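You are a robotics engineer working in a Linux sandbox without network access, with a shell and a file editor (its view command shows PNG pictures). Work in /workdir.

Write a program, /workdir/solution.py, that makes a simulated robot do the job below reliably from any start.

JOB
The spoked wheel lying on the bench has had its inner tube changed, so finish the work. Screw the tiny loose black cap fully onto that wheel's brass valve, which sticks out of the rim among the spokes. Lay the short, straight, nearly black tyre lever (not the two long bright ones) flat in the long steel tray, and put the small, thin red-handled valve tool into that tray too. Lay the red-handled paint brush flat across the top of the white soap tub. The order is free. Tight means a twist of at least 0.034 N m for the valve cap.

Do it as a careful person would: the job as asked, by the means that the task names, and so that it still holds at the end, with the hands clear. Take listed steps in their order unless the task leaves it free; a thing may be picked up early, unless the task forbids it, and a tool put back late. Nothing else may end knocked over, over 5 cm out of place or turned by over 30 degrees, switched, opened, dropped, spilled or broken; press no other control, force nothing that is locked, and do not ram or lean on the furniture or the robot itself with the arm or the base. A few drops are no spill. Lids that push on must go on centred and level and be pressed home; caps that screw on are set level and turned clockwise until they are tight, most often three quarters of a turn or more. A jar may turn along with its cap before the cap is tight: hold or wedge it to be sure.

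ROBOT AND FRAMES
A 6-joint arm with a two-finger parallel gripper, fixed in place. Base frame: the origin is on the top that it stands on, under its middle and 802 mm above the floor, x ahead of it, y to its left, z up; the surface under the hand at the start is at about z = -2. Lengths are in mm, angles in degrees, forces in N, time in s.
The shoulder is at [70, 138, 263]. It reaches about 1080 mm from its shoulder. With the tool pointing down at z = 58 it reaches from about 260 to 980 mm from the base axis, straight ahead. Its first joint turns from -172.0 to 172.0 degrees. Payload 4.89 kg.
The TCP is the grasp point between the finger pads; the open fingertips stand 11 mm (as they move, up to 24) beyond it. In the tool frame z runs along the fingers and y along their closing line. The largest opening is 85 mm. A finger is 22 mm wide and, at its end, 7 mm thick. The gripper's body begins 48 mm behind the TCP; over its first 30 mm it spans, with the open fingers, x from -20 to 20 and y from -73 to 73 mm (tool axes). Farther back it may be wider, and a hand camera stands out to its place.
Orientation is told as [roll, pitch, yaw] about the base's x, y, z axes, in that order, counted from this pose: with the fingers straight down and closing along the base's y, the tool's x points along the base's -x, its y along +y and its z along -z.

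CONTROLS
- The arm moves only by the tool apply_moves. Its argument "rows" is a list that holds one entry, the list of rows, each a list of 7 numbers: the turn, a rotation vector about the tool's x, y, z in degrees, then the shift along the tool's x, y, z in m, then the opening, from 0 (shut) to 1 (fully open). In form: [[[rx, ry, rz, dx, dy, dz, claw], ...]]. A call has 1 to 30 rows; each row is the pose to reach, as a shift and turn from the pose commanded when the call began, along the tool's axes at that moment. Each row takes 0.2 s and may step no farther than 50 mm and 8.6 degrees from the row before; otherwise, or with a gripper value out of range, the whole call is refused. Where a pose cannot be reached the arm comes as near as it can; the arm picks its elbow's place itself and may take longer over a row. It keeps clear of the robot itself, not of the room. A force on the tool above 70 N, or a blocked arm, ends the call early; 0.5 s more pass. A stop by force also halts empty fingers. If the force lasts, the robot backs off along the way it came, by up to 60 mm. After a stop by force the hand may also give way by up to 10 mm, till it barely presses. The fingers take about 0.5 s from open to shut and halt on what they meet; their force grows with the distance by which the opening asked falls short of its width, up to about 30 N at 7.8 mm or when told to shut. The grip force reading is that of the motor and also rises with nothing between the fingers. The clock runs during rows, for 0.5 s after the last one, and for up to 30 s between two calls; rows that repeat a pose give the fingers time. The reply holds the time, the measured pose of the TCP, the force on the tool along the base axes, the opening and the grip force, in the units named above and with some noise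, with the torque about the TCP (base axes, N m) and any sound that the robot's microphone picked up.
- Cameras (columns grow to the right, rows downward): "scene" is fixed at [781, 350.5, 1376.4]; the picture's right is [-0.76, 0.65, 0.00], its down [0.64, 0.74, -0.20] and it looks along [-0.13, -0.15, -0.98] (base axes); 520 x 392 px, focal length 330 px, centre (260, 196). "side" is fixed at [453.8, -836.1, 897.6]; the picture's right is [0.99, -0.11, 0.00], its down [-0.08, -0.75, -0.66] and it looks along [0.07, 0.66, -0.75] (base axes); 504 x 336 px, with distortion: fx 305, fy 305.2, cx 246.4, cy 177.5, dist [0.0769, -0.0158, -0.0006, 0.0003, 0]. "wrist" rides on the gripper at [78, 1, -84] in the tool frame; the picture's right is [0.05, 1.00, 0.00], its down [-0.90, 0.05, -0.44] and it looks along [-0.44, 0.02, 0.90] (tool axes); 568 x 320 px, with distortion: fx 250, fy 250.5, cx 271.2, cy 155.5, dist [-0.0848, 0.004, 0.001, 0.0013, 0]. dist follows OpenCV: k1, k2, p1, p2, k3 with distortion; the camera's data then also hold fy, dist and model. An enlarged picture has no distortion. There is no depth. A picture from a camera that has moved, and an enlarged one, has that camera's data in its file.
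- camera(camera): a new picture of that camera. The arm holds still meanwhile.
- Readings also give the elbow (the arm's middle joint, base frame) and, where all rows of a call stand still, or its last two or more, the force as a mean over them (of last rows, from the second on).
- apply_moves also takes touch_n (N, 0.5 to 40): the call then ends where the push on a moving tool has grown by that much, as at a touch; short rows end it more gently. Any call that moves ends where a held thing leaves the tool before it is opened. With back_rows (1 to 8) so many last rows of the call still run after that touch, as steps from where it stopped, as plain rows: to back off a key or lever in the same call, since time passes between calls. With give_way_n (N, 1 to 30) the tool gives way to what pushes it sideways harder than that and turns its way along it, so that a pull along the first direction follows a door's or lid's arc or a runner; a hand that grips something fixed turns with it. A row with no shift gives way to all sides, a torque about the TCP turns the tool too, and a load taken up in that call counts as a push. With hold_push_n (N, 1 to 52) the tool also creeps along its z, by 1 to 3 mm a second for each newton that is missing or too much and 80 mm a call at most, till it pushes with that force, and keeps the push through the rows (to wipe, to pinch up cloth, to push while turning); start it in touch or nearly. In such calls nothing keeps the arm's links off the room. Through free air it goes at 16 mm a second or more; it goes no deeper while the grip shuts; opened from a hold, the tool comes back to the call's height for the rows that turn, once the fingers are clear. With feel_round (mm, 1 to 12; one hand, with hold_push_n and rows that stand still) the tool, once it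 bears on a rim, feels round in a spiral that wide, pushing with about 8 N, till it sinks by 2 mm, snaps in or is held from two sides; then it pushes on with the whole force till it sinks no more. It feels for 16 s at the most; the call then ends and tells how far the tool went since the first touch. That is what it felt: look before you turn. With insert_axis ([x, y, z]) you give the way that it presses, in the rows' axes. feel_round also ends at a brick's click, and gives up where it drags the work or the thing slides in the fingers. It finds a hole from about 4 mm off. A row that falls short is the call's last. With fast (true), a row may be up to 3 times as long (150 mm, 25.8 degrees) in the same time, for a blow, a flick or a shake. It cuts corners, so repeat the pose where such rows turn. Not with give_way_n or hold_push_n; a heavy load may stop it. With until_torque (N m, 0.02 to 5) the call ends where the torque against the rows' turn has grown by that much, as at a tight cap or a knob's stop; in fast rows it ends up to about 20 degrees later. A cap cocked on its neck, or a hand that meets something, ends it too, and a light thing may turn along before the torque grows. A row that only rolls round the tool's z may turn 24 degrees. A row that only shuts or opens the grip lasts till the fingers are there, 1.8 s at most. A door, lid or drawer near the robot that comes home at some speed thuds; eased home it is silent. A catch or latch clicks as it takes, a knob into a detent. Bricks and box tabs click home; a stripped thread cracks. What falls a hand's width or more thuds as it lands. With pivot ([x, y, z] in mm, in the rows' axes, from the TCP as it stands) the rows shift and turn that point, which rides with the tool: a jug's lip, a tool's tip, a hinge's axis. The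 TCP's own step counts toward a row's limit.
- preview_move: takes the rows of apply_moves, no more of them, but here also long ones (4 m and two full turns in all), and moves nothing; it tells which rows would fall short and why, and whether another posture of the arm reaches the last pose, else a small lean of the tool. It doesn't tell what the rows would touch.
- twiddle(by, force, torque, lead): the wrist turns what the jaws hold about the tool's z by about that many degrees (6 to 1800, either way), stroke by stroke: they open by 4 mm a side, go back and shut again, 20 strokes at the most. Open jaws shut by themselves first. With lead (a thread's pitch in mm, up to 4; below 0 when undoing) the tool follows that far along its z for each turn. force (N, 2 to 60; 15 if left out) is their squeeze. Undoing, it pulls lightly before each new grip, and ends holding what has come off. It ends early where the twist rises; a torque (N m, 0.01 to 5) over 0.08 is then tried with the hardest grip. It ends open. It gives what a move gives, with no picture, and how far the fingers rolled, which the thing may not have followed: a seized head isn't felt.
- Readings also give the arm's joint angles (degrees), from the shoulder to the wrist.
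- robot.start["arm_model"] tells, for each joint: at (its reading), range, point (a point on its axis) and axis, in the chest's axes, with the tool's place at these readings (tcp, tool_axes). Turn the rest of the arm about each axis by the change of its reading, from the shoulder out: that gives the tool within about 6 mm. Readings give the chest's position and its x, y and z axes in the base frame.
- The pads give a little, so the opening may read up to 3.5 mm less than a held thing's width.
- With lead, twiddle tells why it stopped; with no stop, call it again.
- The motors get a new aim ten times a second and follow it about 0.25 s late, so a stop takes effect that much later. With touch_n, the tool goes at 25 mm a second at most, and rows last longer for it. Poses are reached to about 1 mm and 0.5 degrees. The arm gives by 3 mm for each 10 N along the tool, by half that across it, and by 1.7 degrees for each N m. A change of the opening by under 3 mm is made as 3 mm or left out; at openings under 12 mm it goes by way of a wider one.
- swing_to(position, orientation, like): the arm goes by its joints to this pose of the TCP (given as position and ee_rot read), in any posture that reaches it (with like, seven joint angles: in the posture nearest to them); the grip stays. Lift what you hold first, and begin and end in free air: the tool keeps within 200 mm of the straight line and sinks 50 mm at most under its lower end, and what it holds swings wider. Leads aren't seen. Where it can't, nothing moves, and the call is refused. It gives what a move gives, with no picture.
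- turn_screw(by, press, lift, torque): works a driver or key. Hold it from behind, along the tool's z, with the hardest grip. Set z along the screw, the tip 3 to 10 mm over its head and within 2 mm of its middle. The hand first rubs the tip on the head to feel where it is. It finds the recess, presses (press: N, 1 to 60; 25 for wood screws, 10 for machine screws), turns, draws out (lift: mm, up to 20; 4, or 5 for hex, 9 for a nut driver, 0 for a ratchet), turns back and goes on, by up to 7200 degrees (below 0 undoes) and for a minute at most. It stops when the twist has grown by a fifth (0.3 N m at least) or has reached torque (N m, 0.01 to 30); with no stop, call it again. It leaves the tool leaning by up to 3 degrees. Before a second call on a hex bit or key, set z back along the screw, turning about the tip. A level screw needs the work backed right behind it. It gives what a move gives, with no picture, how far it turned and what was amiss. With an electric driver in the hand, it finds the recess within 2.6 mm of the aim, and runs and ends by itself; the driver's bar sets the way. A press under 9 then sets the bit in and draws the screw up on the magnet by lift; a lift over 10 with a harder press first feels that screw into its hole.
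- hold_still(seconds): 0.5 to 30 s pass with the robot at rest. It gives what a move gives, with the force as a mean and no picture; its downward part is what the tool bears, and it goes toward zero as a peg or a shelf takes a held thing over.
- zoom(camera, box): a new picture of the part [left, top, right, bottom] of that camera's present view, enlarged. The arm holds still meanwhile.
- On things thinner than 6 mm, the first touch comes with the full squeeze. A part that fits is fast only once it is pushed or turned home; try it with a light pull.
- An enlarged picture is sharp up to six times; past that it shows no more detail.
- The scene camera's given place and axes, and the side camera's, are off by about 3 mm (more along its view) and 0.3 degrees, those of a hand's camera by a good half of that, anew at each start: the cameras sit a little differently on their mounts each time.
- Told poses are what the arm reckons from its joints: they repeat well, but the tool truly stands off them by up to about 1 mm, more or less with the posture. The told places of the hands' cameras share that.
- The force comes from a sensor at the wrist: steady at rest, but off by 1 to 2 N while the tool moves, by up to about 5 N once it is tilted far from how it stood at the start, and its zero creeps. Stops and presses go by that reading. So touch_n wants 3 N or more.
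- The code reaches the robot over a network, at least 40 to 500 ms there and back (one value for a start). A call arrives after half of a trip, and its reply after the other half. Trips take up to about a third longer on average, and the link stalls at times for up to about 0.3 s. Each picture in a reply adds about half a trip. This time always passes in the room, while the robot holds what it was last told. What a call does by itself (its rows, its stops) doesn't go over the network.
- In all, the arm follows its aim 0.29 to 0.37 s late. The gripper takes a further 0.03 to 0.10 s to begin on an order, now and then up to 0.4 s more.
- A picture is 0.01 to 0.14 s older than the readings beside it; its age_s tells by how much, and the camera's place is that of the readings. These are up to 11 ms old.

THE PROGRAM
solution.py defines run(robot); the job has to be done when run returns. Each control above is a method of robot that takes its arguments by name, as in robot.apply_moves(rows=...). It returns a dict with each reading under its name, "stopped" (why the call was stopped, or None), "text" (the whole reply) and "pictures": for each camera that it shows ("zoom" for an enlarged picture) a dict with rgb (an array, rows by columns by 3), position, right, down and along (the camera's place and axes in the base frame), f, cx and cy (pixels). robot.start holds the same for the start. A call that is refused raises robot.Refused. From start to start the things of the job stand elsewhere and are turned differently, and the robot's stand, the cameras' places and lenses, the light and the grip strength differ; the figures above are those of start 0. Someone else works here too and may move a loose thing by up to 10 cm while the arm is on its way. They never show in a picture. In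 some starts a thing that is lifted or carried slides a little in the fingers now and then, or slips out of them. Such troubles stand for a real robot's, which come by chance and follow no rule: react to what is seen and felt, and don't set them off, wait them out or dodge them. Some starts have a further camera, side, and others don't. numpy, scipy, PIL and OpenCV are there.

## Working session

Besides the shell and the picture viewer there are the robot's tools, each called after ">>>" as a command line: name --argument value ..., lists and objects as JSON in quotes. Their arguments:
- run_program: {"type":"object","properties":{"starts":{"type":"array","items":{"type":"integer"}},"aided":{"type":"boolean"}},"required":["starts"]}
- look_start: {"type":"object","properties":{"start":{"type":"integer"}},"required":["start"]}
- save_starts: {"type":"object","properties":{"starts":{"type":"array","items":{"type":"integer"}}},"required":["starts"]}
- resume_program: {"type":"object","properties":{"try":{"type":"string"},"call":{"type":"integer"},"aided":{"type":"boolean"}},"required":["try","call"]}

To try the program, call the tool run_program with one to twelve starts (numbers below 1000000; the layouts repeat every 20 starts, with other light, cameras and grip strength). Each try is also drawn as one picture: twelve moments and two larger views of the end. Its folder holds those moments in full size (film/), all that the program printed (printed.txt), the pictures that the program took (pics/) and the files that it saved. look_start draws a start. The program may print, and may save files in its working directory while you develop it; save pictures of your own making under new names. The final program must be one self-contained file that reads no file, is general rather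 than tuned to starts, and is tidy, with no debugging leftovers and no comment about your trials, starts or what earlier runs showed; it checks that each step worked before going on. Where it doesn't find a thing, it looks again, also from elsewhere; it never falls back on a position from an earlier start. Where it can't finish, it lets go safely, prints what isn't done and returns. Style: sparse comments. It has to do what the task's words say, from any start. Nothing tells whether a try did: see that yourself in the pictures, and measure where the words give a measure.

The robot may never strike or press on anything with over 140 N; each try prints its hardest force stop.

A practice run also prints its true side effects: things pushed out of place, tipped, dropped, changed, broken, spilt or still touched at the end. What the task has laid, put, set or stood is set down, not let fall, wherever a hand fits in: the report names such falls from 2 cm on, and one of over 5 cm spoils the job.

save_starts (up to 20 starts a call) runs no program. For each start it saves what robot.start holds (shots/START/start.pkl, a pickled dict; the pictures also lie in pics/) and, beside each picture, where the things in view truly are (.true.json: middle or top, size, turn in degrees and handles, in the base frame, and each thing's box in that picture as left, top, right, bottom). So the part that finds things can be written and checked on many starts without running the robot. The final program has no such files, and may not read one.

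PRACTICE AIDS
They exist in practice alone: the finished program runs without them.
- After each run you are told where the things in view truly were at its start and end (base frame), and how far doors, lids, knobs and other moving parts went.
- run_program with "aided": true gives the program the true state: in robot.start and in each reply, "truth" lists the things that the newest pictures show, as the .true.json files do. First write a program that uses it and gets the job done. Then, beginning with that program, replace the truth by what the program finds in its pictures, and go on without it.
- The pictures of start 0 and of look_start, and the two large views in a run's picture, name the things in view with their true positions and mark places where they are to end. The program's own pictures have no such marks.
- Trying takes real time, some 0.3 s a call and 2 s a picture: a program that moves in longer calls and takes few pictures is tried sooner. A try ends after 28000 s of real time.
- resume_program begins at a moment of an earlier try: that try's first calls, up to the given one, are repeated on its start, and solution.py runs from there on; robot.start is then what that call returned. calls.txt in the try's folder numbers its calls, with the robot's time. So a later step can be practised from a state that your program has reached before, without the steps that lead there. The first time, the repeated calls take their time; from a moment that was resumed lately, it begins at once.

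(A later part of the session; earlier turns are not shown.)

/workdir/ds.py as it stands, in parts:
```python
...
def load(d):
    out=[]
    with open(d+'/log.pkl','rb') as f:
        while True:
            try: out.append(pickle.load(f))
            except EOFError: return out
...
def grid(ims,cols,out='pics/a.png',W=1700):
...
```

```bash
cd /workdir && cat src/b_view.py src/c_shape.py
```

```text
# ---------------------------------------------------------------- pictures

class View:
    """A picture with its camera, and maps of colour cues that bear up under a colour cast."""

    def __init__(self, picture):
        self.rgb = np.asarray(picture["rgb"], np.float32)
        self.size = np.array(self.rgb.shape[1::-1])
        self.eye = np.array(picture["position"], float)
        self.axes = np.array([picture[k] for k in ("right", "down", "along")], float)
        self.focal = np.array([picture["f"], picture.get("fy", picture["f"])], float)
        self.centre = np.array([picture["cx"], picture["cy"]], float)
        self.dist = picture.get("dist")
        self.hidden = np.zeros(self.rgb.shape[:2], np.uint8)
        self.cues = {}

    def pixels(self, points):
        local = (points - self.eye) @ self.axes.T
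        depth = np.maximum(local[..., 2], 1.0)
        x, y = np.clip(local[..., 0] / depth, -9, 9), np.clip(local[..., 1] / depth, -9, 9)
        if self.dist is not None:
            k1, k2, p1, p2, k3 = self.dist
            r2 = np.minimum(x * x + y * y, 2.5)
            gain = 1 + r2 * (k1 + r2 * (k2 + r2 * k3))
            x, y = (x * gain + 2 * p1 * x * y + p2 * (r2 + 2 * x * x),
                    y * gain + 2 * p2 * x * y + p1 * (r2 + 2 * y * y))
        return np.stack([x, y], -1) * self.focal + self.centre

    def grain(self, point):
        """The size of a pixel at that point."""
        return norm(point - self.eye) / self.focal[0]

    def cue(self, name):
        if not self.cues:
            r, g, b = np.moveaxis(np.log(cv2.GaussianBlur(self.rgb, (0, 0), 0.7) + 8), -1, 0)
            light = (r + 2 * g + b) / 4
            warmth = r - b
            wood = (warmth < 1.3) & (r - g > 0.2 * warmth) & (r - g < 0.85 * warmth) & (light > 3.7) & (self.hidden == 0)
            wood = wood & (abs(warmth - np.percentile(warmth[wood], 80)) < 0.14) if wood.sum() > 99 else light > 0
            rg, gb, light = (c - np.median(c[wood]) for c in (r - g, g - b, light))
            grey = np.clip(-rg - gb, -0.1, 0.45) / 0.25
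            self.cues = {"light": light / 0.6, "dark": -light / 0.5, "white": np.minimum(r, b + 0.2) / 0.8,
                         "red": np.clip(rg - 0.5 * gb - 0.15, 0, 0.7) / 0.45,
                         "yellow": np.clip(gb, -0.2, 1.0) / 0.4,
                         "green": np.clip(-rg - 0.45, 0, 0.5) / 0.3,
                         "unred": 1 - np.clip(rg - 0.5 * gb - 0.15, 0, 0.7) / 0.45,
                         "grey": grey, "wood": 1 - np.maximum(grey, (rg + gb) / 0.7), "dull": grey - light / 0.6,
                         "black": np.clip(np.minimum(1.3 * grey, (0.6 - light) / 0.3), 0, 1.2)}
            for cue in self.cues.values():
                cue[self.hidden > 0] = np.nan
        return self.cues[name]

    def read(self, name, points):
        """A cue at points of the room; NaN where they are out of sight."""
        at = self.pixels(np.asarray(points, float)).astype(np.float32)
        flat = at.reshape(-1, at.shape[-2] if at.ndim > 1 else 1, 2)
        return cv2.remap(self.cue(name), flat, None, cv2.INTER_LINEAR, borderValue=np.nan).reshape(at.shape[:-1])

    def hide(self, corners):
        outline = cv2.convexHull(np.round(self.pixels(corners)).astype(np.int32))
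        cv2.fillConvexPoly(self.hidden, outline, 1)
        self.cues = {}


def stitch(whole, tiles, times):
    """One sharp picture out of enlarged parts of a fixed camera's view."""
    height, width = whole["rgb"].shape[:2]
    sharp = {k: whole[k] for k in ("position", "right", "down", "along")}
    sharp.update({k: whole[k] * times for k in ("f", "cx", "cy")})
    sharp["rgb"] = cv2.resize(np.asarray(whole["rgb"], np.uint8), (width * times, height * times))
    blurred = sharp["rgb"].copy()
    for tile in tiles:
        scale, rgb = sharp["f"] / tile["f"], np.asarray(tile["rgb"], np.float32)
        onto = np.array([[scale, 0, sharp["cx"] - scale * tile["cx"]], [0, scale, sharp["cy"] - scale * tile["cy"]]])
        same_part = cv2.warpAffine(blurred, onto, rgb.shape[1::-1], flags=cv2.WARP_INVERSE_MAP, borderMode=cv2.BORDER_REPLICATE)
        gain = np.median((same_part + 1.0) / (rgb + 1.0), (0, 1))
        cv2.warpAffine(np.clip(rgb * gain, 0, 255).astype(np.uint8), onto, blurred.shape[1::-1], sharp["rgb"],
                       borderMode=cv2.BORDER_TRANSPARENT)
    return View(sharp)


def level_grid(middle, cells, cell):
    steps = np.arange(-cells, cells + 1) * cell
    x, y = np.meshgrid(steps, steps, indexing="ij")
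    return np.asarray(middle, float) + np.stack([x, y, 0 * x], -1)


# ---------------------------------------------------------------- shapes

class Outline:
    """The edge of an upright prism that shows one of the cues more strongly than what lies round it."""

    def __init__(self, cues, weight, corners, low, high, count, taper=0.0, two_sided=False):
        self.cues, self.weight, self.low, self.high, self.taper = cues.split(), weight, low, high, taper
        corners = np.array(corners, float)
        sides = np.roll(corners, -1, 0) - corners
        run = np.r_[0, np.cumsum(norm(sides))]
        at = (np.arange(count) + 0.5) * run[-1] / count
        side = np.searchsorted(run, at) - 1
        way = np.pad(unit(sides)[side], ((0, 0), (0, 1)))
        self.points = np.pad(corners[side], ((0, 0), (0, 1))) + way * (at - run[side])[:, None]
        self.normals = np.cross(way, UP)
        aside = np.abs(((self.points[None] - self.points[:, None]) * way[:, None]).sum(-1))
        self.opposite = (aside + 20 * self.normals @ self.normals.T).argmin(1) if two_sided else np.arange(count)

    def contrast(self, view, poses, gap, unseen):
        """How well the picture bears out this outline at each of the poses."""
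        axes = axes_of(poses).transpose(0, 2, 1)
        eye = np.einsum("kij,kj->ki", axes, view.eye - poses[:, :3])
        top = self.points + UP * self.high
        foot = self.points + UP * self.low - self.normals * self.taper
        wall = self.normals * (self.high - self.low) - UP * self.taper
        edge = np.where(((eye[:, None] - top) * wall).sum(-1, keepdims=True) > 0, foot, top)
        inner, outer = (poses[:, None, :3] + (edge + self.normals * d) @ axes for d in (-gap, gap))
        step = np.max([view.read(cue, inner) - view.read(cue, outer) for cue in self.cues], 0)
        step = np.nan_to_num(np.tanh(1.5 * step), nan=unseen)
        return self.weight * np.minimum(step, step[:, self.opposite] + 0.15).mean(1)

    def maps(self, view, grid):
        """For twelve directions, how strongly the cues fall off that way at each cell."""
        plane = grid + UP * (0.3 * self.low + 0.7 * self.high)
        slopes = [np.nan_to_num(np.gradient(cv2.GaussianBlur(view.read(cue, plane), (5, 5), 0.8))) for cue in self.cues]
        return [np.tanh(-4 * np.min([x * along_x + y * along_y for along_x, along_y in slopes], 0))
                * (self.weight / len(self.points)) for x, y, _ in heading(np.arange(12) * 30.0).astype(np.float32)]


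class Patch(Outline):
    """Points that have to show a cue; where they don't, the match loses."""

    def lack(self, view, points):
        return self.weight * np.nan_to_num(np.clip(2 * view.read(self.cues[0], points) - 1.2, -1, 0))

    def contrast(self, view, poses, gap, unseen):
        points = poses[:, None, :3] + (self.points + UP * self.high) @ axes_of(poses).transpose(0, 2, 1)
        return self.lack(view, points).mean(1)

    def maps(self, view, grid):
        return [self.lack(view, grid + UP * self.high) / len(self.points)] * 12


class Moat(Patch):
    """A ring round the thing; where a cable or bar that shows the cue runs through it, the match loses."""

    def contrast(self, view, poses, gap, unseen):
        ring = np.nan_to_num(view.read(self.cues[0], poses[:, None, :3] + self.points + UP * self.high))
        excess = ring - np.percentile(ring, 30, axis=1, keepdims=True)
        return -self.weight * np.clip(np.minimum(excess, excess[:, self.opposite]).max(1) - 0.3, 0, 1)

    def maps(self, view, grid):
        return [np.zeros(grid.shape[:2], np.float32)] * 12


@dataclass(eq=False)
class Shape:
    name: str
    size: tuple
    outlines: list
    least_score: float
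    period: int = 360

    def score(self, views, poses, gap=0.0, unseen=None):
        unseen = 0.8 * self.least_score if unseen is None else unseen
        poses, gap = np.atleast_2d(poses), max(gap, min(self.size[1] / 14, 1.2))
        total = sum(o.contrast(view, poses, max(gap, 2 * view.grain(poses[0, :3])), unseen)
                    for view in views for o in self.outlines)
        return total / len(views) / sum(o.weight for o in self.outlines if not isinstance(o, Patch))

    def seen_score(self, view, pose):
        """The score of the part that is in sight."""
        least, most = (self.score([view], pose, unseen=value)[0] for value in (0, 1))
        return least / max(1 - (most - least), 0.55)

    def fit(self, views, pose, spread):
        """The best score and pose within about the spread (along, across, up, yaw, slope) of the given pose."""
        draw = np.random.default_rng(0)
        spread = np.array(spread, float) * [1, 1, 1, self.period > 0, 1]
        steps = draw.normal(size=(200, 5)) * spread
        cloud = pose + np.c_[steps[:, :3] @ axes_of(pose).T, steps[:, 3:]]
        for gap in spread[1] * 0.75 ** np.arange(6 + 2 * np.count_nonzero(spread)):
            best = cloud[np.argsort(-self.score(views, cloud, min(gap, self.size[1] / 2)))[:20]]
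            steps, pose = best - pose, best.mean(0)
            cloud = pose + draw.normal(size=(100, 20)) @ steps / np.sqrt(20)
        return min(self.seen_score(view, pose) for view in views), pose

    def search(self, view, middle, radius, allowed=None, count=8):
        """Level poses at the middle's height that match the picture, with their scores, the best first."""
        cell = max(min(self.size[1] / 5, self.size[0] / 12, 6), view.grain(middle))
        extent = max(norm(o.points).max() for o in self.outlines)
        cells, pad = int(radius / cell), int(extent / cell) + 2
        grid, side = level_grid(middle, cells + pad, cell), 2 * cells + 1
        edges = [o.maps(view, grid) for o in self.outlines]
        best, best_yaw = np.full((side, side), -np.inf, np.float32), np.zeros((side, side))
        for yaw in np.arange(0, max(self.period, 1), np.degrees(2.2 * cell / extent)):
            total, axes = np.zeros_like(best), turn(UP * yaw).T
            for o, maps in zip(self.outlines, edges):
                offsets = np.round(o.points @ axes / cell).astype(int) + pad
                for (i, j, _), k in zip(offsets, np.round((bearing(o.normals) + yaw) / 30).astype(int) % 12):
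                    total += maps[k][i:i + side, j:j + side]
            best_yaw[total > best] = yaw
            np.maximum(best, total, out=best)
        if allowed:
            best *= allowed(grid[pad:-pad, pad:-pad])
        peaks = np.argwhere((best == ndimage.maximum_filter(best, max(7, pad))) & (best > 0))
        peaks = sorted(map(tuple, peaks), key=lambda at: -best[at])[:count]
        spread = [cell + self.size[0] / 25, cell, 0, np.degrees(1.5 * cell / extent), 0]
        found = [self.fit([view], pose_at(grid[i + pad, j + pad], best_yaw[i, j]), spread) for i, j in peaks]
        return sorted(found, key=lambda match: -match[0])

    def corners(self, pose, margin=0.0):
        length, width, height = self.size
        return to_base(pose, list(itertools.product((-length / 2 - margin, length / 2 + margin),
                                                    (-width / 2 - margin, width / 2 + margin),
                                                    (-margin, height + margin))))

    def balls(self, margin=0.0):
        """Rows of x, y, z and radius that fill the thing, with a margin to its sides."""
        length, width, height = self.size
        radius = min(width, height) / 2
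        ahead, aside = length / 2 - radius + margin, width / 2 - radius + margin
        return np.array([(u, v, radius, radius) for u in np.linspace(-ahead, ahead, 7) for v in (-aside, aside)])

    def distance(self, pose, points):
        length, width, height = self.size
        return box_distance(to_thing(pose, points), (-length / 2, -width / 2, 0), (length / 2, width / 2, height))


def circle(radius, x=0.0, y=0.0):
    return heading(np.arange(0, 360, 7.5))[:, :2] * radius + (x, y)


def mirrored(*half_widths, y=0.0):
    return [(u, y - w) for u, w in half_widths] + [(u, y + w) for u, w in half_widths[::-1]]


def rounded(x, y, corner):
    return mirrored((-x, y - corner), (0.3 * corner - x, y - 0.3 * corner), (corner - x, y),
                    (x - corner, y), (x - 0.3 * corner, y - 0.3 * corner), (x, y - corner))


WHEEL = Shape("wheel", (566, 566, 105), [
    Outline("dark grey", 1.5, circle(283), 70, 70, 48),
    Outline("light", 2, circle(216), 102, 102, 48),
    Outline("light", 1, circle(78), 121, 121, 24)], 0.3, period=0)
VALVE = Shape("valve", (8, 8, 0), [
    Outline("light yellow", 1.2, circle(4), 0, 0, 24),
    Outline("dark", 0.6, circle(2.2), 0, 0, 18),
    Outline("light grey", 1.2, circle(1.1), -0.7, -0.7, 12, two_sided=True),
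    Patch("yellow", 1, circle(3.2), 0, 0, 12)], 0.58, period=0)
CAP = Shape("valve cap", (12.5, 12.5, 15), [
    Outline("dull", 1.2, circle(5.8), 0, 12, 24, taper=-0.3, two_sided=True),
    Outline("grey", 0.8, circle(4.8), 15, 15, 16, two_sided=True),
    Patch("wood", 0.8, circle(17), 0, 4, 20),
    Moat("dull", 1.5, circle(14), 0, 7, 24, two_sided=True),
    Patch("grey", 0.6, circle(2), 0, 15, 6)], 0.55, period=0)
CAP_ON_VALVE = Shape("valve cap", (12.5, 12.5, 15), [
    Outline("dark grey", 1.2, circle(6.2), 0, 12, 24)], 0.45, period=0)
LEVER = Shape("tyre lever", (250, 16, 9), [
    Outline("dark grey", 1, mirrored((-125, 4), (-110, 9), (-60, 6), (60, 6), (110, 8), (125, 3)), 2, 7, 96,
            two_sided=True),
    Patch("black", 1.5, mirrored((-120, 1), (120, 1)), 0, 7, 48)], 0.45, period=180)
TOOL = Shape("valve tool", (92, 14, 12), [
    Outline("red", 1, mirrored((-46, 6.5), (10, 6.5)), 4, 8, 40, two_sided=True),
    Outline("light grey", 0.25, mirrored((10, 1.6), (46, 1.4)), 6, 6, 16),
    Patch("unred", 2, mirrored((-58, 12), (22, 12)), 0, 6, 32)], 0.3)
BRUSH = Shape("brush", (222, 51, 17), [
    Outline("red", 1, mirrored((-114, 4), (-108, 11), (-94, 14.5), (-74, 15), (-34, 10), (-20, 12), (-2, 20), (15, 24)),
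            4, 11, 56),
    Outline("dark", 0.3, mirrored((55, 25.5), (108, 25.5)), 3, 14, 24)], 0.55)
TUB = Shape("soap tub", (102, 102, 35), [
    Outline("white", 1, rounded(51, 51, 11), 0, 35, 56, taper=6),
    Patch("light", 1, rounded(30, 30, 5), 0, 28, 16)], 0.45, period=90)
TRAY = Shape("tray", (432, 136, 50), [
    Outline("grey light", 1, rounded(216, 68, 14), 0, 49, 80, taper=7.5),
    Outline("dark", 0.8, rounded(208.5, 59.6, 10), 48, 48, 80),
    Outline("red", 0.3, circle(16.5, 160, -30), 4, 21, 12),
    Outline("yellow", 0.2, circle(11, 89.5, 27.5), 4, 15, 10),
    Outline("yellow", 0.2, mirrored((2, 9.5), (35, 9.5), y=-37), 8, 18, 10),
    Outline("dark wood", 0.1, circle(23, 20, 24.5), 4, 9, 12),
    Patch("grey", 0.6, rounded(205, 57, 10), 0, 48, 40)], 0.35)
WRENCH = Shape("impact wrench", (136, 64, 233), [
    Outline("green", 1, mirrored((-69, 22), (-60, 31), (20, 31), (30, 24)), 195, 210, 32),
    Outline("grey dark", 0.4, mirrored((34, 26), (66, 16)), 200, 204, 12),
    Outline("dark", 0.4, mirrored((78, 11), (133, 11)), 200, 204, 16)], 0.4)
```

```bash
cd /workdir && cat src/d_arm.py; cat dev.py; cat mk.sh mki.sh inj.py lg.sh capl.sh
```

```text
# ---------------------------------------------------------------- the robot

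SHOULDER = np.array([60.0, 0.0, 263.0])
MAST = np.array([-75.0, -185.0, 0.0])
UPPER_ARM, FOREARM, WRIST_OFFSET, WRIST_LINK, HAND_LENGTH = 425.0, 392.0, 134.0, 100.0, 242.0
WIDEST = 85.0


def tip_length(opening):
    """How far the fingertips stand beyond the TCP."""
    return np.sqrt(57 ** 2 - (opening / 2 - 6.5) ** 2) - 33


def finger_balls(opening):
    half, tip = opening / 2, tip_length(opening)
    return np.array([(x * a, y * b, z, radius) for x, y, z, radius in (
        (7.5, half + 3.5, tip - 3.5, 3.5), (4, half + 7, tip - 12, 7), (4, half + 7, tip - 27, 7),
        (4, half + 18, tip - 54, 14)) for a in (-1, 1) for b in (-1, 1)])


def jaw_balls(opening):
    """The space between the fingers, above a flat thing that they hold."""
    return np.array([(0, y * opening, tip_length(opening) - z, 5) for y in (-0.25, 0, 0.25) for z in (22, 34)])


def hand_balls(opening):
    links = [(0, side * y, z, radius) for side in (-1, 1)
             for y, z, radius in ((36 + opening / 4, -55, 18), (52 + opening / 20, -75, 20), (20, -72, 26))]
    camera_and_body = [(76, -18, -104, 32), (76, 18, -104, 32), (-38, 0, -100, 30), (0, 0, -115, 48), (0, 0, -160, 48),
                       (0, 0, -210, 52), (0, 0, -265, 56)]
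    return np.vstack([finger_balls(opening), links, camera_and_body])


@dataclass
class Hand:
    """A pose of the tool, or an array of them."""
    tcp: np.ndarray
    axes: np.ndarray

    def __getitem__(self, index):
        return Hand(self.tcp[index], self.axes[index])

    def shifted(self, by):
        return Hand(self.tcp + by, self.axes)

    def back(self, length):
        return self.shifted(-length * self.axes[..., 2])

    def on(self, pose):
        """From the frame of a thing at that pose into the base frame."""
        axes = axes_of(pose)
        return Hand(pose[..., :3] + (axes @ self.tcp[..., None])[..., 0], axes @ self.axes)

    def carry(self, points):
        return self.tcp[..., None, :] + points @ np.swapaxes(self.axes, -1, -2)

    def local(self, points):
        return (points - self.tcp[..., None, :]) @ self.axes

    def between(self, other, share):
        return Hand(self.tcp + share * (other.tcp - self.tcp), self.axes @ turn(share * turn_of(self.axes.T @ other.axes)))


class Posture:
    """How the arm stands, elbow up, when the tool's z points that way from the TCP."""

    def __init__(self, tcp, along):
        self.tcp, self.along = tcp, along
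        wrist = tcp - HAND_LENGTH * along - SHOULDER
        radius = norm(wrist[..., :2])
        self.side = heading(bearing(wrist) + 90 - np.degrees(np.arcsin(WRIST_OFFSET / np.maximum(radius, WRIST_OFFSET))))
        self.ahead = unit(np.cross(along, self.side))
        self.span = wrist - WRIST_LINK * self.ahead - WRIST_OFFSET * self.side
        from_mast = [norm((self.elbow() + self.side * y - MAST)[..., :2]) - 108 for y in (0, 70, 140)]
        self.slack = np.min([UPPER_ARM + FOREARM - 6 - norm(self.span), norm(self.span) - 162, radius - 190, *from_mast], 0)

    def roll(self, axes):
        """The angle of the last joint."""
        return np.degrees(np.arctan2((np.cross(axes[..., 0], self.ahead) * self.along).sum(-1),
                                     -(axes[..., 0] * self.ahead).sum(-1)))

    def hand(self, roll):
        angle = np.radians(roll)[..., None]
        x = -(self.ahead * np.cos(angle) + np.cross(self.along, self.ahead) * np.sin(angle))
        return Hand(self.tcp, np.stack([x, np.cross(self.along, x), self.along], -1))

    def elbow(self):
        length = norm(self.span)[..., None]
        part = (UPPER_ARM ** 2 - FOREARM ** 2 + length ** 2) / (2 * length)
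        rise = np.sqrt(np.maximum(UPPER_ARM ** 2 - part ** 2, 0))
        return SHOULDER + (self.span * part + np.cross(self.span, self.side) * rise) / length

    def forearm(self):
        """Points along the forearm and the wrist."""
        elbow, end = self.elbow(), SHOULDER + self.span
        return np.stack([elbow + share * (end - elbow) for share in np.linspace(0, 1, 6)]
                        + [end + self.side * y for y in (75, 150)], -2)


def posture_of(hand):
    return Posture(hand.tcp, hand.axes[..., 2])


def roll_of(hand):
    return posture_of(hand).roll(hand.axes)


def strain(hand):
    """A cost that grows toward the ends of the arm's reach and is endless beyond them."""
    posture = posture_of(hand)
    roll = np.abs(posture.roll(hand.axes))
    return np.where((posture.slack > 0) & (roll < 168),
                    (np.maximum(35 - posture.slack, 0) / 15) ** 2 + roll / 150 + np.maximum(roll - 150, 0) / 8, np.inf)


class Arm:
    """Moves, grips and pictures."""

    def __init__(self, robot):
        self.robot = robot
        self.note(robot.start)
        self.aim = self.hand
        self.asked = min(self.opening, WIDEST)
        self.lens = View(robot.start["pictures"]["wrist"])
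        self.lens.eye, self.lens.axes = self.hand.local(self.lens.eye)[0], self.lens.axes @ self.hand.axes
        self.lens_error = np.zeros(6)
        self.held, self.grip, self.held_width = None, None, 0.0

    def note(self, reply):
        axes = Rotation.from_euler("xyz", reply["ee_rot"], degrees=True).as_matrix() @ FINGERS_DOWN
        self.hand = Hand(np.array(reply["position"], float), axes)
        self.opening, self.force = reply["opening"], reply["wrist_force"]
        return reply

    def call(self, control, **arguments):
        try:
            return getattr(self.robot, control)(**arguments)
        except self.robot.Refused as refusal:
            raise Trouble(f"{control} was refused: {refusal}") from refusal

    def rows(self, hands, **options):
        """Run through the poses, a row each; tells whether the call ran to its end."""
        rows = [[*turn_of(self.aim.axes.T @ h.axes), *self.aim.local(h.tcp)[0] / 1000, self.asked / WIDEST] for h in hands]
        stopped = self.note(self.call("apply_moves", rows=[np.array(rows).tolist()], **options))["stopped"]
        if self.held and ("left the tool" in str(stopped) or self.opening < min(self.held_width - 5, 6)):
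            shape, self.held, self.aim = self.held, None, self.hand
            raise Slipped(shape)
        return not stopped

    def is_at(self, hand):
        return norm(self.hand.tcp - hand.tcp) < 3 and norm(turn_of(self.hand.axes.T @ hand.axes)) < 2

    def send(self, hands, **options):
        """Run through any number of poses; tells whether the last was reached."""
        for first in range(0, len(hands), 30):
            part = hands[first:first + 30]
            free = self.rows(part, **options)
            if free and not self.is_at(part[-1]):
                self.rows([self.aim] * 2)
            there = free and self.is_at(part[-1])
            self.aim = part[-1].between(self.hand, 0.3 if there else 1.0)
            if not there:
                return False
        return True

    def follow(self, path, step, **options):
        """Go along a list of poses in even steps of at most that length."""
        path = [self.aim, *path]
        run = np.cumsum([0] + [max(norm(b.tcp - a.tcp) / step, norm(turn_of(a.axes.T @ b.axes)) / 7.5, 1e-6)
                               for a, b in zip(path, path[1:])])
        marks = np.interp(np.linspace(0, run[-1], int(run[-1]) + 2)[1:], run, np.arange(len(path)) - 1e-9)
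        return self.send([path[int(m)].between(path[int(m) + 1], m % 1) for m in marks], **options)

    def move(self, *path, step=15):
        if not self.follow(path, step) and not (norm(self.hand.tcp - path[-1].tcp) < 8 and self.follow(path[-1:], 2)):
            raise Trouble("the arm was held up")

    def touches(self, goal, step):
        """Creep toward the goal; tells whether something was met on the way."""
        return not self.follow([goal], step, touch_n=3.5)

    def is_blocked(self, goal, step):
        """Creep toward the goal for as long as what is met yields to a light push."""
        for _ in range(12):
            before = self.hand.tcp
            if not self.touches(goal, step):
                return False
            if (self.hand.tcp - before) @ unit(goal.tcp - before) < 1.2:
                break
            step = min(step, 2)
        return True

    def set_opening(self, opening):
        if opening != self.asked:
            self.asked = float(np.clip(opening, 0, WIDEST))
            self.rows([self.aim] * 3)

    def twist(self, angle, torque, lead):
        """Turn what is between the fingers; gives how far they rolled."""
        reply = self.note(self.call("twiddle", by=angle, force=20, torque=torque, lead=lead))
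        self.aim, self.asked = self.hand, self.opening
        return abs(reply["fingers rolled"])

    def hold(self, shape, grip):
        self.held, self.grip, self.held_width = shape, grip, self.opening

    def let_go(self, play):
        self.held = None
        self.set_opening(self.opening + play)

    def balls(self):
        balls = hand_balls(max(self.opening, self.asked))
        if self.held:
            load = self.held.balls()
            balls = np.vstack([balls, np.c_[self.grip.local(load[:, :3]), load[:, 3]]])
        return balls

    def hide_hand(self, view, hand):
        """Blank the fingers, and what they hold, in a picture of the wrist camera."""
        half, tip = self.opening / 2, tip_length(self.opening)
        view.hidden[:] = 0
        view.hide(hand.carry(np.array(list(itertools.product((-22, 22), (-75, 75), (-60, -46))))))
        for side, (x, outer, z) in itertools.product((-1, 1), ((14, 17, tip + 3), (17, 36, tip - 38))):
            box = itertools.product((-x, x), (side * (half - 2), side * (half + outer)), (-50, z))
            view.hide(hand.carry(np.array(list(box))))
        if self.held:
            for ball in self.held.balls():
                cube = ball[:3] + np.array(list(itertools.product((-1, 1), repeat=3))) * (
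                    ball[3] + [self.held.size[0] / 14 + 2, self.held.size[1] / 5, 2])
                view.hide(hand.carry(self.grip.local(cube)))

    def look(self, point=None, width=0):
        """A picture from the wrist; with a point, one enlarged to that width around it."""
        if point is None:
            picture = self.call("camera", camera="wrist")["pictures"]["wrist"]
        else:
            local, size = self.hand.local(point)[0], self.lens.size
            half = size * np.clip(width / self.lens.grain(local) / size[0], 1 / 6, 0.9) / 2
            middle = np.clip(self.lens.pixels(local), half, size - half)
            picture = self.call("zoom", camera="wrist", box=[int(v) for v in (*(middle - half), *(middle + half))])
            picture = picture["pictures"]["zoom"]
        return self.corrected(View(picture))

    def corrected(self, view):
        view.eye = view.eye + self.hand.axes @ self.lens_error[:3]
        view.axes = view.axes @ turn(self.hand.axes @ self.lens_error[3:]).T
        self.hide_hand(view, self.hand)
        return view

    def overview(self, camera, times):
        """A camera's whole view, that many times as sharp."""
        whole = self.call("camera", camera=camera)["pictures"][camera]
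        height, width = whole["rgb"].shape[:2]
        wide, high = width // times + 3, height // times + 2
        boxes = [[int(left), int(top), int(left) + wide, int(top) + high]
                 for top in np.linspace(0, height - high, times) for left in np.linspace(0, width - wide, times)]
        return stitch(whole, [self.call("zoom", camera=camera, box=box)["pictures"]["zoom"] for box in boxes], times)




# ---- development logging
import pickle, time, traceback
np.set_printoptions(precision=1, suppress=True, linewidth=200)
_run = run
def run(robot):
    LOG = open('log.txt', 'w'); N = [0, 0]; JOB = []
    def log(*a): print(*a, file=LOG, flush=True)
    def show(x):
        if isinstance(x, Shape): return x.name
        if isinstance(x, Hand): return 'H%s z%s' % (x.tcp, (x.axes[..., 2] * 100).round().astype(int))
        if isinstance(x, (tuple, list)): return '(' + ', '.join(show(y) for y in x[:4]) + ')'
        if isinstance(x, (float, np.floating)): return '%.2f' % x
        if isinstance(x, (View, Room, Arm, Job)): return '.'
        return str(x)
    call = Arm.call
    def call2(self, control, **k):
        r = call(self, control, **k); N[0] += 1
        if control in ('camera', 'zoom'):
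            p = list(r['pictures'].values())[0]
            pickle.dump(dict(n=N[0], cam=k['camera'], pic=p, hand=(self.hand.tcp, self.hand.axes), opening=self.opening, err=self.lens_error,
                             held=self.held and self.held.name, grip=self.grip and (self.grip.tcp, self.grip.axes), stack=[f.name for f in traceback.extract_stack() if f.name != 'g'][-6:-1],
                             poses={s.name: q.copy() for s, q in JOB[0].poses.items()}, valve=JOB[0].valve, bench=JOB[0].room.bench, truth=r.get('truth')), open('log.pkl', 'ab'))
            if k['camera'] != 'scene': log('    #%d pic %d' % (N[0], N[1]))
            N[1] += 1
        else:
            o = {a: b for a, b in k.items() if a != 'rows'}
            log('    #%d' % N[0], control[:7], len(k['rows'][0]) if 'rows' in k else '', o or '', r['position'], r['ee_rot'], 'F', r['wrist_force'], 'o', r['opening'], 'STOP ' + r['stopped'].replace('the force on the tool changed by as much as was asked', 'touch').split('; the commanded')[0][11:] if r['stopped'] else '',
                r['text'].replace('\n', '|') if control == 'twiddle' or 'feel_round' in k else '')
        return r
    Arm.call = call2
    def wrapped(f, name, before):
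        def g(*a, **k):
            if before: log('>>', name, show(a[1:]))
            try: r = f(*a, **k)
            except Trouble as e: log('!!', name, e); raise
            if not before: log(' ', name, show(a[1:3]) if name != 'fit' else a[0].name + str(len(a[1])), '->', show(r))
            return r
        return g
    init = Job.__init__
    def init2(self, r): JOB.append(self); init(self, r)
    Job.__init__ = init2
    for n, f in list(vars(Job).items()):
        if callable(f) and n not in ('__init__', 'travel', 'from_hub', 'guesses', 'attempt', 'is_on_bench', 'wide_views', 'on_valve', 'round_cap', 'best_spot', 'matches', 'on_bare_bench', 'is_at_target', 'try_lift', 'is_credible', 'view_of', 'on_brush_handle'):
            setattr(Job, n, wrapped(f, n, n in ('take', 'lay', 'put_away', 'fit_cap', 'recover', 'locate', 'survey', 'get_bearings')))
    fit = Shape.fit; fit2 = wrapped(fit, 'fit', False)
    Shape.fit = lambda *a: (fit if traceback.extract_stack(limit=2)[0].name in ('search', '<listcomp>') or a[0] not in (TRAY, TUB) and len(a[1]) == 1 else fit2)(*a)
    globals()['plan_grip'] = wrapped(plan_grip, 'plan_grip', False)
    t0 = time.process_time()
    _run(robot)
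    log('END cpu', round(time.process_time() - t0), 'calls', N, 'valve', JOB[0].valve, 'bench', JOB[0].room.bench, JOB[0].arm.lens_error)
#!/bin/sh
cat src/[a-z]_*.py > solution.py
[ "$1" = final ] || cat dev.py >> solution.py
python -c "import ast;ast.parse(open('solution.py').read())"
#!/bin/sh
cat src/[a-z]_*.py inj.py > solution.py; echo "PLAN = $1" >> solution.py; cat dev.py >> solution.py


# ---- fault injection (development only)
def run(robot):
    job = Job(robot); rng = np.random.default_rng(int(robot.start['pictures']['scene']['rgb'].sum()) % 1000)
    def drop(shape, target, share, jitter):
        job.locate(target); job.take(shape); arm = job.arm
        a, b = arm.aim, job.best_spot([])[1].shifted(UP * 80)
        h = a.between(b, share).shifted(np.r_[rng.uniform(-1, 1, 2) * jitter, 0] @ axes_of(job.poses[target]).T + UP * 30)
        h = Hand(h.tcp, turn(UP * rng.uniform(-25, 25)) @ h.axes)
        with suppress(OutOfReach): job.travel(h)
        arm.let_go(10); arm.set_opening(0)
        job.poses[shape] = pose_at((*arm.hand.tcp[:2], job.room.bench)); print('dropped', shape.name, arm.hand.tcp)
    job.attempt(job.get_bearings)
    for shape, target, share, jitter in PLAN:
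        if share is not None and not job.attempt(drop, shape, target, share, np.array(jitter)): continue
        print(shape.name, share, job.attempt(job.put_away, shape, target))
#!/bin/sh
grep -v " pic \|candidates\|approach\|draw_from\|^>> locate\|settle" runs/$1/log.txt | awk '/^!!/{if(p)next;p=1;print;next}{p=0;print}' | sed "s/{'touch_n': 3.5}/T/; s/apply_m//; s/ t: .*since the first touch//; s/|chest.*//; s/  */ /g" | cut -c1-170
#!/bin/sh
for d in runs/$1_*; do echo "$d $(grep -oE 'since the first touch: [^|]*|fingers rolled: [^|]*|cap_standoff.*|END.*' $d/log.txt | sed 's/since the first touch/sank/; s/fingers //' | tr '\n' ' ') $(grep -B1 cap_standoff $d/log.txt | grep -o '(0.*' | tr '\n' ' ')"; done
```

```bash
cd /workdir && ./lg.sh 017_start73 | awk '/>> put_away \(valve tool/{p=1} />> put_away \(brush/{p=0} p' | head -90; ls runs/017_start73; cat ds.py
```

```text
>> put_away (valve tool, tray)
 #99 19 [987.8, 49.8, 217.5] [12.9, -7.9, -56.5] F [0.5, -0.1, 0.7] o 85.2 
 fit tray1 -> (0.80, [1040.4 56.4 -4.8 209. 0. ])
 sight (tray, .) -> [1040.4 56.4 -4.8 209. 0. ]
 #101 24 [920.6, 23.4, 188.5] [-13.8, 5.8, 116.3] F [0.5, 0.1, -0.3] o 85.2 
 fit tray1 -> (0.81, [1039.9 57.5 -4.8 208.8 0. ])
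 sight (tray, .) -> [1039.9 57.5 -4.8 208.8 0. ]
 fit tray2 -> (0.80, [1040.4 57.1 -5.6 208.8 0. ])
 fit tray2 -> (0.80, [1040.4 57.1 -5.6 208.8 0. ])
 fit tray2 -> (0.80, [1040.2 57.1 -4.8 208.9 0. ])
 examine (tray, [1040.3 57.1 -4.8 208.9 0. ]) -> True
>> take (valve tool)
 #103 11 [811.6, -200.2, 109.3] [-0.1, -0.1, 100.2] F [0.8, 0.3, 0.2] o 85.2 
 sight (valve tool, .) -> [ 820.5 -227.3 -4.8 245.3 0. ]
 #105 16 [809.4, -228.6, 94.8] [-0.1, 0.2, -2.0] F [0.1, 0.2, 0.5] o 85.2 
 sight (valve tool, .) -> [ 820.1 -227.7 -4.8 245.7 0. ]
 fit valve tool2 -> (0.97, [ 820.3 -227.6 -4.9 245.4 0.3])
 fit valve tool2 -> (0.97, [ 820.3 -227.6 -4.9 245.4 0.3])
 fit valve tool2 -> (0.97, [ 820.3 -227.6 -4.8 245.5 0. ])
 examine (valve tool, [ 814.9 -226.8 -4.8 245. 0. ]) -> True
 plan_grip (valve tool, ()) -> (H[ 1.4 -0. 27. ] z[-26 0 -97], 13)
 #107 10 [807.3, -255.1, 128.7] [-0.1, -15.1, 65.3] F [0.5, 0.6, 0.5] o 85.2 
 #108 3 [807.3, -255.0, 128.6] [-0.1, -15.2, 65.3] F [1.0, 0.5, 0.4] o 24.8 
 #109 4 [814.0, -241.8, 75.6] [-0.1, -15.1, 65.3] F [0.7, 0.0, 0.8] o 24.8 
 still_there (valve tool) -> True
 #111 12 T [819.0, -230.9, 31.6] [0.0, -15.1, 65.8] F [0.7, 0.5, 1.5] o 24.8 
 #112 14 T [819.6, -228.7, 20.9] [0.0, -15.1, 65.8] F [0.9, 0.2, 2.4] o 24.8 STOP row 13: touch 
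 #113 5 T [820.0, -228.7, 20.9] [0.1, -14.8, 65.3] F [0.2, 0.5, 2.2] o 24.8 STOP row 4: touch 
 #114 1 [819.6, -229.2, 21.5] [0.1, -14.8, 65.3] F [0.4, 0.0, 1.2] o 24.8 
 #115 3 [819.7, -229.1, 21.3] [0.1, -14.8, 65.3] F [0.5, 0.6, 1.2] o 14.0 
 grasp (valve tool) -> True
 #116 4 [818.4, -232.3, 35.8] [0.1, -14.8, 65.3] F [0.5, 0.3, 0.7] o 14.0 
 #117 6 [811.1, -248.1, 98.7] [0.1, -14.8, 65.3] F [0.8, 0.1, 0.4] o 14.0 
>> lay (valve tool, tray)
 #118 22 [1004.0, 16.1, 145.9] [-0.2, -15.2, 19.1] F [0.1, -0.1, 0.3] o 12.0 
 fit tray1 -> (0.57, [1039.4 56.3 -4.8 209.4 0. ])
 sight (tray, .) -> [1039.4 56.3 -4.8 209.4 0. ]
 look_again (tray, H[1004.3 40.8 115.3] z[ 24 8 -97]) -> None
 #120 4 [1004.2, 40.5, 115.8] [-0.2, -15.3, 19.2] F [0.5, -0.1, 1.0] o 12.0 
 #121 14 T [1004.5, 40.2, 47.9] [0.2, -15.2, 18.7] F [1.2, -0.8, 3.1] o 12.0 
 #122 22 T [1004.7, 40.8, 32.3] [0.0, -15.1, 18.8] F [0.8, 0.5, 2.5] o 12.0 STOP row 17: touch 
 #123 10 T [1004.2, 40.9, 32.1] [0.0, -15.2, 18.8] F [0.5, 0.0, 1.8] o 12.0 STOP row 4: touch 
 lower (H[1004.3 40.8 35.3] z[ 24 8 -97]) -> -3.20
 #124 3 [1004.2, 40.8, 32.0] [0.0, -15.2, 18.8] F [0.7, -0.1, 0.7] o 20.4 
 #125 6 [1004.0, 40.8, 51.5] [0.0, -15.2, 18.8] F [0.8, 0.5, 0.6] o 20.4 
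 #126 5 [1004.0, 40.8, 111.9] [0.0, -15.2, 18.8] F [0.2, 0.1, 0.6] o 20.4 
 #127 3 [1004.1, 41.0, 112.3] [-0.1, -14.8, 18.8] F [0.6, 0.3, 0.7] o 85.2 
 release ([1005.8 41.3 9.2 198.9 0. ]) -> None
 #128 1 [1003.7, 47.7, 126.7] [-4.3, -14.1, 19.9] F [0.2, 0.1, 0.6] o 85.2 
 #130 11 [1055.1, 71.8, 136.2] [25.4, -16.3, -57.1] F [0.1, 0.3, 1.1] o 85.2 
 fit valve tool2 -> (0.44, [1012.8 46.5 17.8 209.7 28.9])
 fit valve tool2 -> (0.44, [1012.8 46.5 17.8 209.7 28.9])
 #132 1 [1055.1, 71.7, 136.1] [25.4, -16.4, -57.0] F [-0.3, 0.4, 1.6] o 85.2 
 fit tray1 -> (0.61, [1038.3 56.2 -4.8 208.7 0. ])
 sight (tray, .) -> [1038.3 56.2 -4.8 208.7 0. ]
 look_again (tray, H[1054.7 71.7 136.2] z[ 50 2 -87]) -> None
 lies_right (valve tool, tray) -> False
!! put_away the valve tool does not lie as it should
>> recover ()
>> put_away (valve tool, tray)
 #134 7 [988.0, 50.0, 217.5] [12.8, -7.5, -56.3] F [0.4, 0.3, 0.7] o 85.2 
 fit tray1 -> (0.71, [1039.7 56.3 -4.8 209.3 0. ])
 sight (tray, .) -> [1039.7 56.3 -4.8 209.3 0. ]
 #136 24 [920.0, 23.3, 188.9] [-13.7, 6.1, 116.5] F [0.8, 0.3, 0.0] o 85.2 
 fit tray1 -> (0.74, [1038.9 58. -4.8 208.8 0. ])
 sight (tray, .) -> [1038.9 58. -4.8 208.8 0. ]
 fit tray2 -> (0.70, [1039.2 57.4 -5.3 208.9 0. ])
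 fit tray2 -> (0.70, [1039.2 57.4 -5.3 208.9 0. ])
 fit tray2 -> (0.70, [1039.2 57.6 -4.8 208.9 0. ])
 examine (tray, [1040.2 57.1 -4.8 208.9 0. ]) -> True
>> take (valve tool)
 #138 6 [930.7, 78.7, 130.0] [0.2, 0.0, 121.3] F [0.0, -0.5, -0.1] o 85.2 
 sight (valve tool, .) -> [1010. 32.9 17.8 227.7 0. ]
 #140 6 [978.4, 160.1, 102.5] [-7.6, 12.8, 150.7] F [0.3, -0.4, 1.1] o 85.2 
 sight (valve tool, .) -> [1013.4 40.9 17.8 227.6 0. ]
 fit valve tool2 -> (0.92, [1014.4 35.5 0.7 227.1 2.7])
 fit valve tool2 -> (0.92, [1014.5 35.5 0.5 227.1 2.4])
 examine (valve tool, [1012.8 46.5 17.8 209.7 28.9]) -> True
 plan_grip (valve tool, ()) -> None
 plan_grip (valve tool, ()) -> (H[-19. -2.7 29.6] z[-38 11 -92], 13)
 #142 15 [991.4, 33.0, 131.6] [-7.5, -20.0, 50.0] F [0.9, 0.6, 1.0] o 85.2 
 #143 3 [991.4, 33.2, 131.6] [-7.5, -20.0, 50.0] F [0.5, 0.5, 1.1] o 24.8 
 #144 4 [1008.6, 42.6, 80.4] [-7.5, -20.0, 50.0] F [1.0, 0.9, 1.6] o 24.4 
 still_there (valve tool) -> True
 #146 12 T [1023.0, 49.7, 38.6] [-7.5, -20.0, 50.0] F [0.3, 0.0, 1.6] o 24.8 
 #147 11 T [1027.0, 52.4, 28.6] [-7.5, -20.0, 50.0] F [0.7, 1.0, 2.9] o 24.4 STOP row 11: touch 
 #148 2 T [1027.2, 52.1, 28.4] [-7.6, -20.0, 50.1] F [-0.2, 0.9, 5.3] o 24.4 
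 #149 3 [1027.3, 52.4, 29.8] [-7.4, -19.9, 49.9] F [-0.4, 0.8, 6.2] o 12.3 
 grasp (valve tool) -> False
 #150 4 [1021.9, 49.7, 40.1] [-7.3, -19.9, 49.9] F [0.8, 0.6, 0.4] o 12.3 
calls.txt
film
film.png
log.pkl
log.txt
pics
printed.txt
solution.py
import pickle,glob,numpy as np,cv2
def load(d):
    out=[]
    with open(d+'/log.pkl','rb') as f:
        while True:
            try: out.append(pickle.load(f))
            except EOFError: return out
def runs(pat='007_*'): return {d.split('/')[1]:load(d) for d in sorted(glob.glob('runs/'+pat))}
def grid(ims,cols,out='pics/a.png',W=1700):
    h=max(i.shape[0] for i in ims); w=max(i.shape[1] for i in ims)
    G=np.zeros((h*((len(ims)+cols-1)//cols),w*cols,3),np.uint8)
    for k,i in enumerate(ims):
        if i.ndim==2: i=np.dstack([i]*3)
        G[h*(k//cols):h*(k//cols)+i.shape[0],w*(k%cols):w*(k%cols)+i.shape[1]]=np.clip(i,0,255)
    if G.shape[1]>W: G=cv2.resize(G,None,fx=W/G.shape[1],fy=W/G.shape[1],interpolation=cv2.INTER_AREA)
    cv2.imwrite(out,G[...,::-1])
```

```bash
cd /workdir && cat > v12.py <<'E'
import sys
from ds import *
d=load('runs/'+sys.argv[1]); ns=[int(a) for a in sys.argv[3:]]
ims=[cv2.resize(np.asarray(e['pic']['rgb'],np.uint8),None,fx=1.6,fy=1.6,interpolation=cv2.INTER_CUBIC) for e in d if e['n'] in ns]
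grid(ims,int(sys.argv[2]),W=1820)
E
python v12.py 017_start73 2 100 102 119 129 135 137
```

```text
(no output)
```

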